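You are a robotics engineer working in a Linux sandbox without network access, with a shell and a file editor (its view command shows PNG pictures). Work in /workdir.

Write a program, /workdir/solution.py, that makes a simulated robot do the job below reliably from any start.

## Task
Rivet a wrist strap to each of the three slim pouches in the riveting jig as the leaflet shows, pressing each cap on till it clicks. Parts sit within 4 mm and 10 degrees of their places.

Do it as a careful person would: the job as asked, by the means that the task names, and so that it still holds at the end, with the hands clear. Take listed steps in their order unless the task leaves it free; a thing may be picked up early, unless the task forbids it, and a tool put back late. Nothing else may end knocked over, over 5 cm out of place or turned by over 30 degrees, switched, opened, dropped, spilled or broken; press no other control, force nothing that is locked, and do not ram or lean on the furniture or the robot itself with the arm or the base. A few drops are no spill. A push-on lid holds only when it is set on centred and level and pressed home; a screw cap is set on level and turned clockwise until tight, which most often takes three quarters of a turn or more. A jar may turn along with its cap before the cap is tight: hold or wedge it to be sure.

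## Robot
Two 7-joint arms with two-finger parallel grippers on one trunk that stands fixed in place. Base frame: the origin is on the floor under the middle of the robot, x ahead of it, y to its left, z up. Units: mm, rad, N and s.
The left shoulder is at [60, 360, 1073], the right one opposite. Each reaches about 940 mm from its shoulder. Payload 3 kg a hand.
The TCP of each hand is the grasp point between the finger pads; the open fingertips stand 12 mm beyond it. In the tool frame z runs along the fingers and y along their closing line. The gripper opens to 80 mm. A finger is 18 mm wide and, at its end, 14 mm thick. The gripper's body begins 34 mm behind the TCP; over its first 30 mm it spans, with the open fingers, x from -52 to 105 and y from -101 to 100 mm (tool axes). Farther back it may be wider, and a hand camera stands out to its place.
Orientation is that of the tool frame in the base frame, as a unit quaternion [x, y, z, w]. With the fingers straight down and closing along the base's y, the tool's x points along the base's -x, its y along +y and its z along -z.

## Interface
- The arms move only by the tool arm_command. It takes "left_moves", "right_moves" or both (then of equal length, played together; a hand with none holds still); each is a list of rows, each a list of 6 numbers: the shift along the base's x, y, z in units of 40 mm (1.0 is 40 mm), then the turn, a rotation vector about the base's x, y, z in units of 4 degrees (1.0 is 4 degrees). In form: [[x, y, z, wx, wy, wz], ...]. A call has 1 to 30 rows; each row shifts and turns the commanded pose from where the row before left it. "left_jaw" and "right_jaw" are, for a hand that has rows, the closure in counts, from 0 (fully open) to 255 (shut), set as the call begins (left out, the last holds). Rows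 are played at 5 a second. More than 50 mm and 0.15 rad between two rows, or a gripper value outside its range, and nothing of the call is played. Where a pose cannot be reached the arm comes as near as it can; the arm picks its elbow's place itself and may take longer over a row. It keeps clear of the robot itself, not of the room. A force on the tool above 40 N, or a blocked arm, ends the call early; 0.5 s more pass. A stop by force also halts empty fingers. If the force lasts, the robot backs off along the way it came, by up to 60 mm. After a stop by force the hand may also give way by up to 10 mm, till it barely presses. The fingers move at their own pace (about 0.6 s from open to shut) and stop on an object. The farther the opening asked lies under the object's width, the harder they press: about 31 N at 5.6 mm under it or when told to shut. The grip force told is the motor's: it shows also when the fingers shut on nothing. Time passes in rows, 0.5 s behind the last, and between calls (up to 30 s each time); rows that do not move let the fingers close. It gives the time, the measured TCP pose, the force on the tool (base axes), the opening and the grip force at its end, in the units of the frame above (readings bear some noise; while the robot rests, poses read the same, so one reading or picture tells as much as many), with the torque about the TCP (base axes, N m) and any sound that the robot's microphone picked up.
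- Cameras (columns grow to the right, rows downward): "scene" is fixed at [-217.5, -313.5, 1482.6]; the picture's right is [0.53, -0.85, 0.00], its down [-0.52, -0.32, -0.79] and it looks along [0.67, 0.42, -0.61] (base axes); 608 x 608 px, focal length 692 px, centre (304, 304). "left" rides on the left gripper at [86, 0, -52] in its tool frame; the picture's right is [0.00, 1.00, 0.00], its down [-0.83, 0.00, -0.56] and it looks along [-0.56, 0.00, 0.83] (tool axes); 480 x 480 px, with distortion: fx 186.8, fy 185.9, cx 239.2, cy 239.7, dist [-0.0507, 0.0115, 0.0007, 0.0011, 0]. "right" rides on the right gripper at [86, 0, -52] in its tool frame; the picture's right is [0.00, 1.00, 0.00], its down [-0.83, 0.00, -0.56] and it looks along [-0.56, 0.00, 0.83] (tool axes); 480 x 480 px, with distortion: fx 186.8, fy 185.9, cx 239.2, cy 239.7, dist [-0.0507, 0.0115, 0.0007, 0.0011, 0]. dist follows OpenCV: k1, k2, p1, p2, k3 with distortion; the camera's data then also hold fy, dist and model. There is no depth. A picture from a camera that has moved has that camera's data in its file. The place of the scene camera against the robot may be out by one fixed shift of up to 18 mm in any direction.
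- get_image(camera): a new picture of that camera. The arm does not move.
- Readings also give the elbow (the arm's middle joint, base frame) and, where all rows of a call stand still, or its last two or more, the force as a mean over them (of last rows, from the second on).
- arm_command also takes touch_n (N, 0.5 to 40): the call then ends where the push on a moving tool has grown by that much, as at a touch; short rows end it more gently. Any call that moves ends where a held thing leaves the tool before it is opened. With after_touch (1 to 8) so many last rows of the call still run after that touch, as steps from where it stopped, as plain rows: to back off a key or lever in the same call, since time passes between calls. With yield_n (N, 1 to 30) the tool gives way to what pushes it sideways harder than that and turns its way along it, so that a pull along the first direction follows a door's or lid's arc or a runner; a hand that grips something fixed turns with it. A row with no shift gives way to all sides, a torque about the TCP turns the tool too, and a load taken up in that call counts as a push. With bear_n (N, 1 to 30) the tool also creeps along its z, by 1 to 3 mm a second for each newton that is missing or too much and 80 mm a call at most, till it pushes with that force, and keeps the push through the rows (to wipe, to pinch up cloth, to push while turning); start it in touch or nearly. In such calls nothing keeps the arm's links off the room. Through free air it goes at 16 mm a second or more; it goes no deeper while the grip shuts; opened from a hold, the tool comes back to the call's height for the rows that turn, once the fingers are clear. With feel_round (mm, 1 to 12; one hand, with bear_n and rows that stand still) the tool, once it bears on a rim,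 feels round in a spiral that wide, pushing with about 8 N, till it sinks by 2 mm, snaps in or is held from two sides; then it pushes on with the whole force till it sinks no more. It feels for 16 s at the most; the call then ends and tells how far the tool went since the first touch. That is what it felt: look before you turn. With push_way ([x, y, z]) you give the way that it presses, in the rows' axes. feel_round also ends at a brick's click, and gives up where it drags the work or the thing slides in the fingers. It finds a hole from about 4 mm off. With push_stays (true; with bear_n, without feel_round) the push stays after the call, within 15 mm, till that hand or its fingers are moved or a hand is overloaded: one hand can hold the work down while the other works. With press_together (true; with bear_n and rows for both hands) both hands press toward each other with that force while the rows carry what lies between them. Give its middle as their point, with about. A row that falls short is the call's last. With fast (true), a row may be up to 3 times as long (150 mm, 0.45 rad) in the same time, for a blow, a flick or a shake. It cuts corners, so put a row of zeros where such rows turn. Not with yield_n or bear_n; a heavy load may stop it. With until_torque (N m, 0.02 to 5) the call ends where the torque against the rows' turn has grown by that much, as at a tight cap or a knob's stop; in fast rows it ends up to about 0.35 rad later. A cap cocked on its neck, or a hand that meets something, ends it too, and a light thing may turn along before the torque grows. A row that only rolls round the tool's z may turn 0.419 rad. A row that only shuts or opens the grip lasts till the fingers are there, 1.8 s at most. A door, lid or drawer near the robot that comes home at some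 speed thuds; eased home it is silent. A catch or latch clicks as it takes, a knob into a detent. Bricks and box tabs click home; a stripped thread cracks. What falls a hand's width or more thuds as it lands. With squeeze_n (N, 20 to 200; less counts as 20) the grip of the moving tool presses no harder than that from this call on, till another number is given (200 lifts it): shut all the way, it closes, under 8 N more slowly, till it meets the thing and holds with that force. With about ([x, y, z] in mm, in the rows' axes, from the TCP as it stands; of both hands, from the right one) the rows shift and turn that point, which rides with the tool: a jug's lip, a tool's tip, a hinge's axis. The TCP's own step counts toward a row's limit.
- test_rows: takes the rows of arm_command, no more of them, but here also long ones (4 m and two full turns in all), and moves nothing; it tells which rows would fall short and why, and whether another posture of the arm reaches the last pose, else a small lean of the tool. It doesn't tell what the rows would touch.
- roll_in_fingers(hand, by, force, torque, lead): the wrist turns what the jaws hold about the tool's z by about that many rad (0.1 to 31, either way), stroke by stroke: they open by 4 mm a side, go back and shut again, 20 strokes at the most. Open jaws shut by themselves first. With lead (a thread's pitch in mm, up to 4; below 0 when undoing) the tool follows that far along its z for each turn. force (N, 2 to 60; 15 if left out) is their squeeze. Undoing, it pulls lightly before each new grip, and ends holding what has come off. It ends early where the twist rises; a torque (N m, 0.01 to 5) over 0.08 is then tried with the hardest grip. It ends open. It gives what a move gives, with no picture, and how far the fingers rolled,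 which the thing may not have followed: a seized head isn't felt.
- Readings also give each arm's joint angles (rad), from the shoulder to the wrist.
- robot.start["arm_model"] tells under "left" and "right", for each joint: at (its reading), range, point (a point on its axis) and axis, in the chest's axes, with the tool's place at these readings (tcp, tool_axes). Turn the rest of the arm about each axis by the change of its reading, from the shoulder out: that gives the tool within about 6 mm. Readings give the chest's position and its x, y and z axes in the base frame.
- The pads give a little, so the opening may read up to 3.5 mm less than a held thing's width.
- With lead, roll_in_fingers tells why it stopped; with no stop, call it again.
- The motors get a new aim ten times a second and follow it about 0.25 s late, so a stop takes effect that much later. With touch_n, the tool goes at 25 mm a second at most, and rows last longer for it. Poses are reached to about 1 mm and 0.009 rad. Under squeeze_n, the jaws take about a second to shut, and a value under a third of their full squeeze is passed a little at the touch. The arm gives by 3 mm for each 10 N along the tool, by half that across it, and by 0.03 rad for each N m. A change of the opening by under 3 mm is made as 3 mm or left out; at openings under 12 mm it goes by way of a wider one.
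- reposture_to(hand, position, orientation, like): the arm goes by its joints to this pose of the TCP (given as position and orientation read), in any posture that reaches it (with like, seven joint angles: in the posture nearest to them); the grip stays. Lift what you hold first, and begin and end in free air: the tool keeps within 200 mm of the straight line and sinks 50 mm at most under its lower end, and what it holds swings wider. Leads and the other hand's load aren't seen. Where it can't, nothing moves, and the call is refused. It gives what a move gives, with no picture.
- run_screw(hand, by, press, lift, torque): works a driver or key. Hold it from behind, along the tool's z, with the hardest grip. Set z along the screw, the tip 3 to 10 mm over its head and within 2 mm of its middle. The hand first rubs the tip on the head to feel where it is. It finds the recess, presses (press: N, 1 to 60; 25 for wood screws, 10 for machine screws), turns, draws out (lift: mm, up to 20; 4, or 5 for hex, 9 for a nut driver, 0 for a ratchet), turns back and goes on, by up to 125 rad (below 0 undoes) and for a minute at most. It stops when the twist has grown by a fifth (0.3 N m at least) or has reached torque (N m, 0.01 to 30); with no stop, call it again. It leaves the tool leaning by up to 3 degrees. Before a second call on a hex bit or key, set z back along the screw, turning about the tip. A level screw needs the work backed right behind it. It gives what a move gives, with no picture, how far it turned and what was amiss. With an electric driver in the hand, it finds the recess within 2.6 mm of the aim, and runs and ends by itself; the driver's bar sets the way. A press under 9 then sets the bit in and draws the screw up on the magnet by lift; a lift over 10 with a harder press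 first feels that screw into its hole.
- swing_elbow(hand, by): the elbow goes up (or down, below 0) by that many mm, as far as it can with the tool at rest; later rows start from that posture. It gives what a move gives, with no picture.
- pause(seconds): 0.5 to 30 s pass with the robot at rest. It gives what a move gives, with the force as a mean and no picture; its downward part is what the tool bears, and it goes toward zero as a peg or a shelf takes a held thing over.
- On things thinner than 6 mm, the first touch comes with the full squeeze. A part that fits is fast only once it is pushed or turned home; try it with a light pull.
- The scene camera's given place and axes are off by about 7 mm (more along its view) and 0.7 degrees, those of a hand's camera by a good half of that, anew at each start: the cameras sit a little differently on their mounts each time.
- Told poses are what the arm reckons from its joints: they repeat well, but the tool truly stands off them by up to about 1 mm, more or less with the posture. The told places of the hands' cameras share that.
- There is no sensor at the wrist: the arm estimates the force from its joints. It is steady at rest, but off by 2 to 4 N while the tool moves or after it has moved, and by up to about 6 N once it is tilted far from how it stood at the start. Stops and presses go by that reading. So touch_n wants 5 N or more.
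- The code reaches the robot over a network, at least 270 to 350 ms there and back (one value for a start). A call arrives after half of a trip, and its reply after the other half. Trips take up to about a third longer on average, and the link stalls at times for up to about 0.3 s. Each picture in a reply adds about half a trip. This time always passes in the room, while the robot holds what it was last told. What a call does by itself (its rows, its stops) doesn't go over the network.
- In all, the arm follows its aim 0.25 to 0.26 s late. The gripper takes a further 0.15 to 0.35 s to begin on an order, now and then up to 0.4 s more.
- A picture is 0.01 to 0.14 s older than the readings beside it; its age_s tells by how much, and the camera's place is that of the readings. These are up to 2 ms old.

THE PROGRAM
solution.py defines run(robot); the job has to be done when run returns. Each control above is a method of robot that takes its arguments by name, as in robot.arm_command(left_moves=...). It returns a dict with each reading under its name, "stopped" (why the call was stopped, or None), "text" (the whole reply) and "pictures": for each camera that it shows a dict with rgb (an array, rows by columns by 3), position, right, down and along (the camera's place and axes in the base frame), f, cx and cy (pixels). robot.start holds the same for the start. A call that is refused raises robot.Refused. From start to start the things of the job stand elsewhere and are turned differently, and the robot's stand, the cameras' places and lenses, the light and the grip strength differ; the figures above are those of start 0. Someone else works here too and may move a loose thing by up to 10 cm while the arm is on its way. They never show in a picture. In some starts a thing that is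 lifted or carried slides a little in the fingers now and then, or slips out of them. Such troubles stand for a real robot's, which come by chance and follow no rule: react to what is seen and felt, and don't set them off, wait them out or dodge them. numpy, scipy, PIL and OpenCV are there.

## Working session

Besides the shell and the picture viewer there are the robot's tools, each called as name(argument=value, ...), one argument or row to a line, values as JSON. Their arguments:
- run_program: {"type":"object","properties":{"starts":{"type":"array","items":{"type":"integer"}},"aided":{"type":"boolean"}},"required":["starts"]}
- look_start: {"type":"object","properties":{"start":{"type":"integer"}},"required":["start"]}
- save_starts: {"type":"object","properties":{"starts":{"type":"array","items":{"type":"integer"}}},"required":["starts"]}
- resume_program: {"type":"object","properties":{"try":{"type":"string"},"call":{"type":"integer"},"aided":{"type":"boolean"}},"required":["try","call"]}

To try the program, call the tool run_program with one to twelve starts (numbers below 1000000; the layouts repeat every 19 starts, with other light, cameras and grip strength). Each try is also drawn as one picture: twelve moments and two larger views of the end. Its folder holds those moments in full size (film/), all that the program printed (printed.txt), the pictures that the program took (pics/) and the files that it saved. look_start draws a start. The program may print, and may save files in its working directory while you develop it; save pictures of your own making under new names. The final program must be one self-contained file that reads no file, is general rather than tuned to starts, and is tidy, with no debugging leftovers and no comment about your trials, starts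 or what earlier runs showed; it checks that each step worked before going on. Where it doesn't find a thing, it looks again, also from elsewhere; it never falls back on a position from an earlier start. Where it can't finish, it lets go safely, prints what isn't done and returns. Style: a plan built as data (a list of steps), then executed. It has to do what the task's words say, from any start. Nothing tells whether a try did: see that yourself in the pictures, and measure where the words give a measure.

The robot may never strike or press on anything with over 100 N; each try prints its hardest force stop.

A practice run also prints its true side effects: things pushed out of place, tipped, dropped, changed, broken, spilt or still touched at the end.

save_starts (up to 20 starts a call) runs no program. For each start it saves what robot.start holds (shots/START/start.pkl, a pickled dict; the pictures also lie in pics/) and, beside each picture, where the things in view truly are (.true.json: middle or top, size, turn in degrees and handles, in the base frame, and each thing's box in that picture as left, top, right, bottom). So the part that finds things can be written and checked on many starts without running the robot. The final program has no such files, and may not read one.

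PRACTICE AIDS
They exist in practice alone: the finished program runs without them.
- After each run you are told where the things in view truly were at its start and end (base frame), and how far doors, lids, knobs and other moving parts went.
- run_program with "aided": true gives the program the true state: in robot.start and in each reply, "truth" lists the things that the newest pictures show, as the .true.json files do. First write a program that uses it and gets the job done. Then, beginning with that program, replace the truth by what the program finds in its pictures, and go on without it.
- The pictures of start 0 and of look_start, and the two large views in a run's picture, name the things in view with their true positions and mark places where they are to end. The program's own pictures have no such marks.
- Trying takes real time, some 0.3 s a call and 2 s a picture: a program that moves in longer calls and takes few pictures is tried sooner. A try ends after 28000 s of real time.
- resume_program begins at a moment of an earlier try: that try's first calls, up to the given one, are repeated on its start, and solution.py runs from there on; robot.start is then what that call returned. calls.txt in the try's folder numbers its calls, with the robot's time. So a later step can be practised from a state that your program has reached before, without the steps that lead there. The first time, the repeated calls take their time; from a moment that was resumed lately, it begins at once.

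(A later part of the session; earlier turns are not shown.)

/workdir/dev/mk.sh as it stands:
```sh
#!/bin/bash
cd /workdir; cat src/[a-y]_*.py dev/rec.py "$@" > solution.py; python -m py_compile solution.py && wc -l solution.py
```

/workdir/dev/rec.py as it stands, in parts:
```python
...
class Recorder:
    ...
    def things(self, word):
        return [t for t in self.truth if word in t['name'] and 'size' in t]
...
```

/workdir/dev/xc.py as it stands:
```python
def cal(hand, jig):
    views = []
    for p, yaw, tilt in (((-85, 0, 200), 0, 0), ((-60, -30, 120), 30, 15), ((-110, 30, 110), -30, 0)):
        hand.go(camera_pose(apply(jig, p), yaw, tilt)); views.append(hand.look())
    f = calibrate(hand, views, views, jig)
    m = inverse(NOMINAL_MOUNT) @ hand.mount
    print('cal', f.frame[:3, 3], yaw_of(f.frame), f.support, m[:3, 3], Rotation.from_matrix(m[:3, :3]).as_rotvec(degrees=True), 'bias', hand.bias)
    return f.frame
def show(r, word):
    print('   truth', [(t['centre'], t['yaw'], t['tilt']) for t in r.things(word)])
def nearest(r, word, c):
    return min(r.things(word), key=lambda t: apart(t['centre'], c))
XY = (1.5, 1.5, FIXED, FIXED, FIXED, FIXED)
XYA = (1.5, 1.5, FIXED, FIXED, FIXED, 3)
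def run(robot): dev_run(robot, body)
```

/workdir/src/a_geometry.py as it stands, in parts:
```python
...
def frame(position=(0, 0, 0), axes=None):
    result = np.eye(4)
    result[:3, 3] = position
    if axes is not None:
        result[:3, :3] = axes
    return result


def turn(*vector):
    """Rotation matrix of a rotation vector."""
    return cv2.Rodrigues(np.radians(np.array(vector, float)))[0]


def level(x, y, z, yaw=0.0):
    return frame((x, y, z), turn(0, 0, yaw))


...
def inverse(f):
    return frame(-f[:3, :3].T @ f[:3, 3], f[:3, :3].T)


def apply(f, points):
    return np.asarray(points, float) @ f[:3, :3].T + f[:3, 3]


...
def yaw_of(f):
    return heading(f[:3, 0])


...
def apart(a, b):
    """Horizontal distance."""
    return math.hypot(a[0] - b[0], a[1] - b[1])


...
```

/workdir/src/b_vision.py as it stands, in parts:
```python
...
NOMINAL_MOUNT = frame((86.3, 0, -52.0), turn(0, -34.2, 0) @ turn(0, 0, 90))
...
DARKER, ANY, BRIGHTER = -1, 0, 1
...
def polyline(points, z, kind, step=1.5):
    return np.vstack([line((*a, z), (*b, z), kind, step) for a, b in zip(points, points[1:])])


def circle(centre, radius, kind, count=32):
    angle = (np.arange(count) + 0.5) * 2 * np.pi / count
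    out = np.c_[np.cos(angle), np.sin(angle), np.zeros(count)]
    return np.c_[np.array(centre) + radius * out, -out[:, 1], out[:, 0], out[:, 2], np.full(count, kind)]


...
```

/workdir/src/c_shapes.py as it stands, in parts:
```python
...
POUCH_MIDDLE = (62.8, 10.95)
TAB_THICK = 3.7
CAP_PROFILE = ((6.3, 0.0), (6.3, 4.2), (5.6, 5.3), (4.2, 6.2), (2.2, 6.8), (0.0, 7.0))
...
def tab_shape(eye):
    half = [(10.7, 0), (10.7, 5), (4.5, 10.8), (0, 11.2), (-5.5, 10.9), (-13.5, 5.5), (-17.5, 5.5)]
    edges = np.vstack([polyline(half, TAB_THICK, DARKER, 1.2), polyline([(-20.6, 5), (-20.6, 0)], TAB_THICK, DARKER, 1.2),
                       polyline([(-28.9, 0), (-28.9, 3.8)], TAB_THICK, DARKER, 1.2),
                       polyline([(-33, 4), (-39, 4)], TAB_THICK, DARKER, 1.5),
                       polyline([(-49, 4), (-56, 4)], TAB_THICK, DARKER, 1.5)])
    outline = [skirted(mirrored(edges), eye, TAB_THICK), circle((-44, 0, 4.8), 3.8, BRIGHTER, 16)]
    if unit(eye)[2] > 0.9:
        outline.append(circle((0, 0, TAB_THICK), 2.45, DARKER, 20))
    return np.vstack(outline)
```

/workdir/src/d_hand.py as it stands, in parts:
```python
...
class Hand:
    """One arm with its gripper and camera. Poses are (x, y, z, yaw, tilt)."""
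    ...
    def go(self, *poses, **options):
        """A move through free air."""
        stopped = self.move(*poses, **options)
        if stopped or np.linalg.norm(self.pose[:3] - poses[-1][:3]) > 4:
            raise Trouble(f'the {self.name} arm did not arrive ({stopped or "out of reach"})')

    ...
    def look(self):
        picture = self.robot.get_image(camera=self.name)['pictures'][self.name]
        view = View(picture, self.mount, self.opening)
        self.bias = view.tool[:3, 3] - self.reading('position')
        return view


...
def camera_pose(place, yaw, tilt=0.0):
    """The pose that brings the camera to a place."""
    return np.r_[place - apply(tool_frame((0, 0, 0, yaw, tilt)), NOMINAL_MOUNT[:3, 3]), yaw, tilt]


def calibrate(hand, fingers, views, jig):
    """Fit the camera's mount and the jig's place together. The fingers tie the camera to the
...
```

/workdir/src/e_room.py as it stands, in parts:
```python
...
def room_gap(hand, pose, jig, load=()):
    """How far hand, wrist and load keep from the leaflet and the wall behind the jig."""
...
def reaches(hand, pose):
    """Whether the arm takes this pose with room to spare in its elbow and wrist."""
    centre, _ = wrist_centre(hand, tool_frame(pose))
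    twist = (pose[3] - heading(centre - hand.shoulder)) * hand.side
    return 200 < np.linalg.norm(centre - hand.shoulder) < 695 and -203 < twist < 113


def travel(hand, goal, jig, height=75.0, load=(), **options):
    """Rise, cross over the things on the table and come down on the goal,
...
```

View /workdir/tmp/a.png

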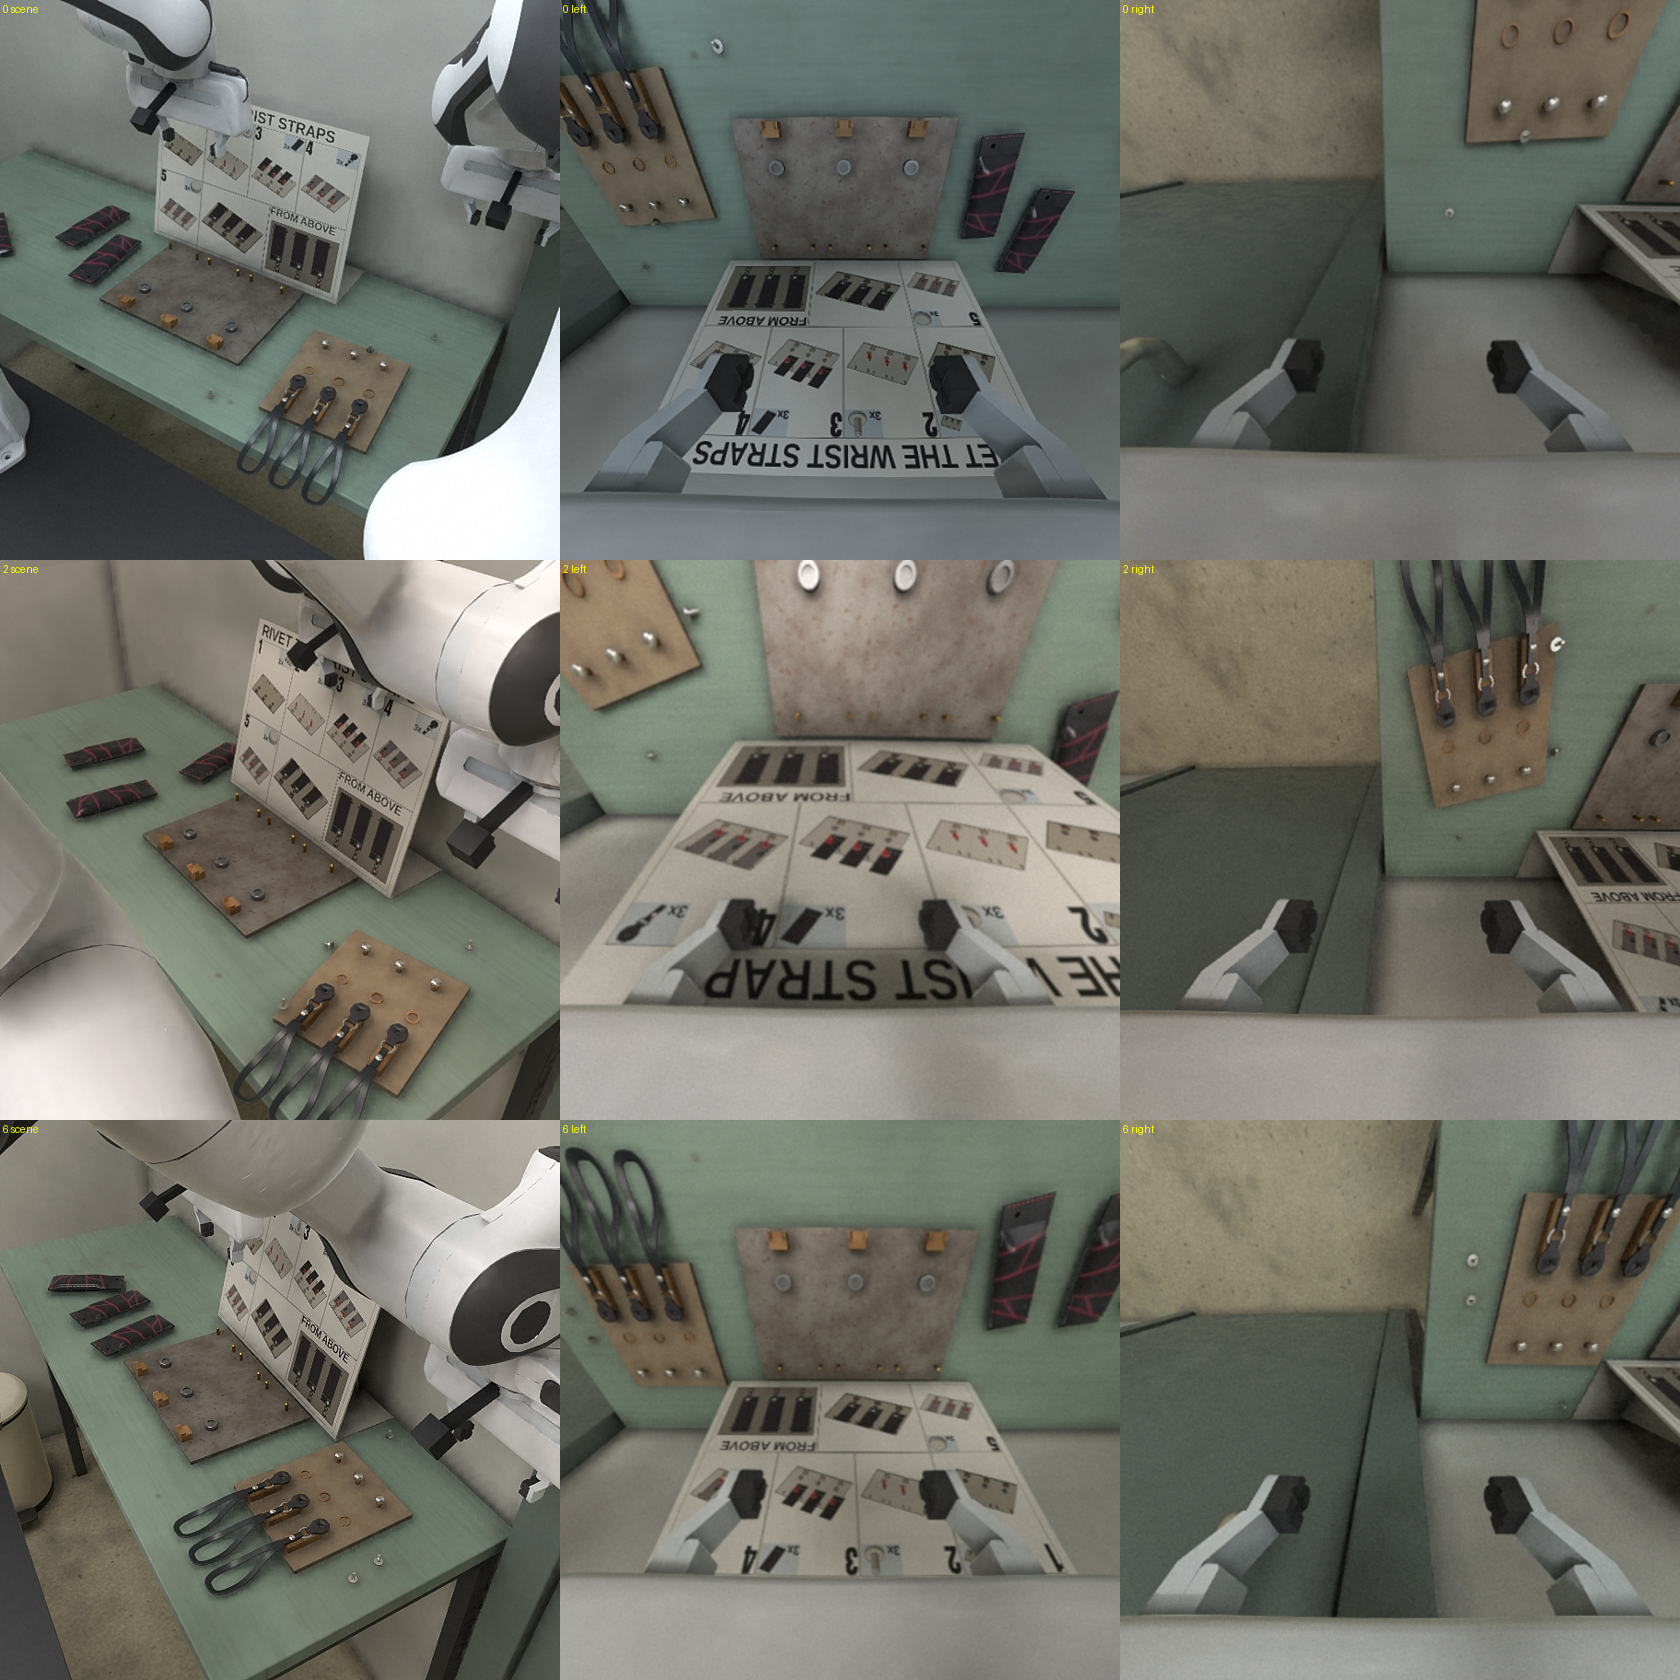

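```bash
cd /workdir; python - <<'E'
import re
p='src/c_shapes.py'; s=open(p).read()
s=s.replace("TAB_THICK = 3.7","TAB_THICK = 3.5")
s=s.replace("half = [(10.7, 0), (10.7, 5), (4.5, 10.8), (0, 11.2), (-5.5, 10.9), (-13.5, 5.5), (-17.5, 5.5)]","half = [(10.9, 0), (10.9, 5.8), (4.2, 11.2), (0, 11.5), (-5.8, 11.4), (-14.5, 5.5), (-17.5, 5.5)]")
s=s.replace("polyline([(-20.6, 5), (-20.6, 0)], TAB_THICK, DARKER, 1.2)","polyline([(-21.05, 5), (-21.05, 0)], TAB_THICK, DARKER, 1.2)")
s=s.replace("polyline([(-28.9, 0), (-28.9, 3.8)], TAB_THICK, DARKER, 1.2)","polyline([(-29.2, 0), (-29.2, 3.8)], 4.7, DARKER, 1.2)")
s=s.replace("polyline([(-33, 4), (-39, 4)], TAB_THICK, DARKER, 1.5)","polyline([(-33, 4), (-39, 4)], 4.7, DARKER, 1.5)")
s=s.replace("polyline([(-49, 4), (-56, 4)], TAB_THICK, DARKER, 1.5)","polyline([(-49, 4), (-56, 4)], 4.7, DARKER, 1.5)")
s=s.replace("circle((-44, 0, 4.8), 3.8, BRIGHTER, 16)","circle((-44.2, 0, 5.3), 3.7, BRIGHTER, 16)")
open(p,'w').write(s)
E
cat > dev/s1.py <<'E'
def park(hand):
    p = hand.pose
    hand.go((min(p[0], 380), p[1], max(p[2], 1000), p[3], p[4]), (330, 560 * hand.side, 1000, 0, 0))
def vantage(hand, target, jig, yaws=(0, 25, -25, 50, -50, 75, -75), back=60, up=100):
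    for extra in (0, 20, 40, 70):
        for yaw in yaws:
            pose = camera_pose(np.array(target) + turn(0, 0, yaw) @ (-back - extra, 0, up), yaw)
            if reaches(hand, pose) and room_gap(hand, pose, jig) > 20:
                return pose
TAGS = []
def snap(hand, tag):
    v = hand.look(); TAGS.append((tag, hand.name, v.index, v.opening)); return v
def cal2(hand, jig):
    views = []
    dy = 0 if hand.side > 0 else -70
    for p, yaw, tilt in (((-85, 0, 200), 0, 0), ((-60, -30, 120), 30, 15), ((-110, 30, 110), -30, 0)):
        s = -hand.side
        travel(hand, camera_pose(apply(jig, (p[0], p[1] * s + dy, p[2])), yaw * s, tilt), jig); views.append(snap(hand, 'cal'))
    f = calibrate(hand, views, views, jig)
    m = inverse(NOMINAL_MOUNT) @ hand.mount
    print('cal', f.frame[:3, 3], yaw_of(f.frame), f.support, m[:3, 3], Rotation.from_matrix(m[:3, :3]).as_rotvec(degrees=True), 'bias', hand.bias)
    TAGS.append(('mount', hand.name, hand.mount, f.frame))
    return f.frame
def body(r):
    r.verbose = False
    L, R = Hand(r, 'left'), Hand(r, 'right')
    j = r.things('jig')[0]['centre']; jig = level(j[0], j[1], 740)
    seen = {}
    def note():
        for t in r.things(''):
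            if not any(k[0] == t['name'] and apart(k[1], t['centre']) < 8 for k in seen): seen[(t['name'], tuple(t['centre']))] = t
    try:
        note(); park(R)
        p = L.pose; L.go((380, p[1], max(p[2], 1000), 0, 0), (380, 165, 1000, 0, 0)); snap(L, 'over'); note()
        jl = cal2(L, jig)
        for y in (260, 460):
            travel(L, camera_pose(apply(jig, (-110, y, 280)), 0), jig); snap(L, 'pouches'); note()
        park(L)
        print(r.test_rows(right_moves=[[0, 5, 0, 0, 0, 0], [20, 0, 0, 0, 0, 0]])['text'])
        jr = cal2(R, jig)
        for x, y in ((-190, -60), (-180, -240), (-180, -410), (0, -410), (0, -260)):
            travel(R, camera_pose(apply(jig, (x, y, 170)), 0), jig); snap(R, 'survey'); note()
        for (name, c), t in list(seen.items()):
            if 'post' in name:
                for yaws in ((30, 50, 10, 70), (-30, -50, -10, -70)):
                    pose = vantage(R, c, jig, yaws)
                    print(name, c, t['tilt'], t['yaw'], pose)
                    if pose is not None:
                        travel(R, pose, jig); snap(R, 'post')
        park(R)
    finally:
        pickle.dump(dict(tags=TAGS, seen=list(seen.values())), open('tags.pkl', 'wb'))
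E
dev/mk.sh dev/xc.py dev/s1.py
```

```text
745 solution.py
```

run_program(
  starts=[2,6,9],
  aided=true,
)

```text
start 2: the program ran to its end; ended at 64 s after 44 calls; force stops 0; side effects: none; picture: runs/012_start2/film.png
truly, at the start (base frame, mm): rivet post middle [442.0, -161.0, 744.0], turned -148.0 degrees; slim pouch middle [590.0, 348.0, 751.0], turned -163.0 degrees; short strap tab middle [353.0, -239.0, 763.0], turned -165.0 degrees; rivet post middle [594.0, -279.0, 747.0], turned 172.0 degrees; slim pouch middle [369.0, 343.0, 751.0], turned -6.0 degrees; short strap tab middle [366.0, -287.0, 763.0], turned -165.0 degrees; rivet post middle [326.0, -212.0, 756.0], turned -74.0 degrees; slim pouch middle [431.0, 510.0, 751.0], turned 172.0 degrees; short strap tab middle [380.0, -336.0, 763.0], turned -165.0 degrees; rivet cap middle [467.0, -208.0, 763.0], turned -75.0 degrees; rivet cap middle [480.0, -256.0, 763.0], turned -75.0 degrees; rivet cap middle [494.0, -304.0, 763.0], turned -75.0 degrees; strap leaflet middle [635.0, 65.0, 888.0], turned -90.0 degrees; rivet board middle [421.0, -272.0, 751.0], turned -75.0 degrees; riveting jig middle [465.0, 65.0, 754.0], turned -90.0 degrees; short wrist strap middle [293.0, -359.0, 751.0]
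truly, at the end (base frame, mm): rivet post middle [442.0, -161.0, 744.0], turned -148.0 degrees; slim pouch middle [590.0, 348.0, 751.0], turned -163.0 degrees; short strap tab middle [353.0, -239.0, 763.0], turned -165.0 degrees; rivet post middle [594.0, -279.0, 747.0], turned 172.0 degrees; slim pouch middle [369.0, 343.0, 751.0], turned -6.0 degrees; short strap tab middle [366.0, -287.0, 763.0], turned -165.0 degrees; rivet post middle [326.0, -212.0, 756.0], turned -74.0 degrees; slim pouch middle [431.0, 510.0, 751.0], turned 172.0 degrees; short strap tab middle [380.0, -336.0, 763.0], turned -165.0 degrees; rivet cap middle [467.0, -208.0, 763.0], turned -75.0 degrees; rivet cap middle [480.0, -256.0, 763.0], turned -75.0 degrees; rivet cap middle [494.0, -304.0, 763.0], turned -75.0 degrees; short wrist strap middle [293.0, -359.0, 751.0]; short wrist strap middle [280.0, -311.0, 751.0]; rivet board middle [421.0, -272.0, 751.0], turned -75.0 degrees; short wrist strap middle [267.0, -263.0, 750.0]
cal [466.04  64.43 740.33] 0.11351534966448111 0.6595985703292784 [-0.39  2.09 -3.98] [-0.18  0.37 -0.26] bias [-0.15 -0.01 -0.19]
right hand would fall short: row 2 (row 2: the arm is stretched; short by 275.0 mm and 0.0 rad; no clear posture reaches the last pose from here)
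cal [466.    64.99 739.18] -0.058499776972827704 0.8008976293517882 [-0.02  2.19 -1.43] [-0.23  0.14 -0.11] bias [-0.31  0.45 -0.57]
rivet post (442.0, -161.0, 744.0) 109 -148.0 [ 464.78 -147.85  792.     30.      0.  ]
rivet post (442.0, -161.0, 744.0) 109 -148.0 [ 464.78 -174.15  792.    -30.      0.  ]
rivet post (594.0, -279.0, 747.0) 0 172.0 [ 600.2  -277.91  795.     10.      0.  ]
rivet post (594.0, -279.0, 747.0) 0 172.0 [ 600.2  -280.09  795.    -10.      0.  ]
rivet post (326.0, -212.0, 756.0) 0 -74.0 [ 348.78 -198.85  804.     30.      0.  ]
rivet post (326.0, -212.0, 756.0) 0 -74.0 [ 348.78 -225.15  804.    -30.      0.  ]

start 6: the program ran to its end; ended at 62 s after 40 calls; force stops 0; side effects: none; picture: runs/012_start6/film.png
truly, at the start (base frame, mm): rivet post middle [709.0, -77.0, 747.0], turned 76.0 degrees; slim pouch middle [453.0, 379.0, 751.0], turned -167.0 degrees; short strap tab middle [484.0, -90.0, 763.0], turned -180.0 degrees; rivet post middle [506.0, -267.0, 747.0], turned 166.0 degrees; slim pouch middle [447.0, 494.0, 751.0], turned -170.0 degrees; short strap tab middle [484.0, -140.0, 763.0], turned -180.0 degrees; rivet post middle [550.0, -261.0, 747.0], turned 176.0 degrees; slim pouch middle [435.0, 617.0, 751.0], turned -27.0 degrees; short strap tab middle [484.0, -190.0, 763.0], turned -180.0 degrees; rivet cap middle [602.0, -90.0, 763.0], turned -90.0 degrees; rivet cap middle [602.0, -140.0, 763.0], turned -90.0 degrees; rivet cap middle [602.0, -190.0, 763.0], turned -90.0 degrees; strap leaflet middle [684.0, 165.0, 888.0], turned -90.0 degrees; riveting jig middle [515.0, 165.0, 754.0], turned -90.0 degrees; rivet board middle [540.0, -140.0, 751.0], turned -90.0 degrees; short wrist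 strap middle [394.0, -190.0, 751.0]
truly, at the end (base frame, mm): rivet post middle [709.0, -77.0, 747.0], turned 76.0 degrees; slim pouch middle [453.0, 379.0, 751.0], turned -167.0 degrees; short strap tab middle [484.0, -90.0, 763.0], turned -180.0 degrees; rivet post middle [506.0, -267.0, 747.0], turned 166.0 degrees; slim pouch middle [447.0, 494.0, 751.0], turned -170.0 degrees; short strap tab middle [484.0, -140.0, 763.0], turned -180.0 degrees; rivet post middle [617.0, -273.0, 747.0], turned -180.0 degrees; slim pouch middle [435.0, 617.0, 751.0], turned -27.0 degrees; short strap tab middle [484.0, -190.0, 763.0], turned -180.0 degrees; rivet cap middle [602.0, -90.0, 763.0], turned -90.0 degrees; rivet cap middle [602.0, -140.0, 763.0], turned -90.0 degrees; rivet cap middle [602.0, -190.0, 763.0], turned -90.0 degrees
cal [514.84 164.93 739.9 ] -0.16306703933971972 0.7456405132820807 [-1.85 -4.28 -9.1 ] [-0.    0.07 -0.19] bias [-0.    0.04  0.23]
right hand would fall short: row 2 (row 2: the arm is stretched; short by 275.0 mm and 0.0 rad; no clear posture reaches the last pose from here)
cal [515.68 164.18 739.77] -0.30450832391837224 0.7525269842609552 [ 1.04 -2.26  5.23] [ 0.05  0.08 -0.08] bias [ 0.46 -1.33 -0.46]
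rivet post (709.0, -77.0, 747.0) 0 76.0 None
rivet post (709.0, -77.0, 747.0) 0 76.0 None
rivet post (506.0, -267.0, 747.0) 0 166.0 [ 528.78 -253.85  795.     30.      0.  ]
rivet post (506.0, -267.0, 747.0) 0 166.0 [ 528.78 -280.15  795.    -30.      0.  ]
rivet post (550.0, -261.0, 747.0) 0 176.0 [ 572.78 -247.85  795.     30.      0.  ]
rivet post (550.0, -261.0, 747.0) 0 176.0 [ 572.78 -274.15  795.    -30.      0.  ]

start 9: the program ran to its end; ended at 63 s after 40 calls; force stops 0; side effects: none; picture: runs/012_start9/film.png
truly, at the start (base frame, mm): rivet post middle [446.0, 125.0, 747.0], turned 178.0 degrees; slim pouch middle [623.0, 353.0, 751.0], turned -169.0 degrees; short strap tab middle [507.0, -112.0, 763.0], turned 174.0 degrees; rivet post middle [693.0, -265.0, 747.0], turned 60.0 degrees; slim pouch middle [717.0, 494.0, 751.0], turned 102.0 degrees; short strap tab middle [502.0, -161.0, 763.0], turned 174.0 degrees; slim pouch middle [528.0, 519.0, 751.0], turned -109.0 degrees; short strap tab middle [497.0, -211.0, 763.0], turned 174.0 degrees; rivet cap middle [625.0, -123.0, 763.0], turned -96.0 degrees; rivet cap middle [620.0, -173.0, 763.0], turned -96.0 degrees; rivet cap middle [615.0, -223.0, 763.0], turned -96.0 degrees; strap leaflet middle [784.0, 115.0, 888.0], turned -90.0 degrees; riveting jig middle [615.0, 115.0, 754.0], turned -90.0 degrees; rivet board middle [558.0, -167.0, 751.0], turned -96.0 degrees; short wrist strap middle [408.0, -202.0, 749.0]; short wrist strap middle [413.0, -153.0, 750.0]
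truly, at the end (base frame, mm): rivet post middle [446.0, 125.0, 747.0], turned 178.0 degrees; slim pouch middle [623.0, 353.0, 751.0], turned -169.0 degrees; short strap tab middle [507.0, -112.0, 763.0], turned 174.0 degrees; slim pouch middle [717.0, 494.0, 751.0], turned 102.0 degrees; short strap tab middle [502.0, -161.0, 763.0], turned 174.0 degrees; slim pouch middle [528.0, 519.0, 751.0], turned -109.0 degrees; short strap tab middle [497.0, -211.0, 763.0], turned 174.0 degrees; rivet cap middle [625.0, -123.0, 763.0], turned -96.0 degrees; rivet cap middle [620.0, -173.0, 763.0], turned -96.0 degrees; rivet cap middle [615.0, -223.0, 763.0], turned -96.0 degrees; short wrist strap middle [408.0, -202.0, 749.0]
cal [615.48 115.2  740.12] 0.1900413093960042 0.7219876603095868 [ 1.37 -1.87  3.63] [-0.14  0.69 -0.22] bias [ 0.08 -0.44  0.07]
right hand would fall short: row 2 (row 2: the arm is stretched; short by 275.0 mm and 0.0 rad; no clear posture reaches the last pose from here)
cal [615.23 116.15 739.86] -0.3419556897631077 0.7806112171903172 [3.63 3.2  0.97] [0.29 0.08 0.53] bias [-1.23  0.61 -0.63]
rivet post (446.0, 125.0, 747.0) 0 178.0 [468.78 138.15 795.    30.     0.  ]
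rivet post (446.0, 125.0, 747.0) 0 178.0 [468.78 111.85 795.   -30.     0.  ]
rivet post (693.0, -265.0, 747.0) 0 60.0 [ 715.78 -251.85  795.     30.      0.  ]
rivet post (693.0, -265.0, 747.0) 0 60.0 [ 715.78 -278.15  795.    -30.      0.  ]
rivet post (809.0, -138.0, 747.0) 0 49.0 None
rivet post (809.0, -138.0, 747.0) 0 49.0 None
```

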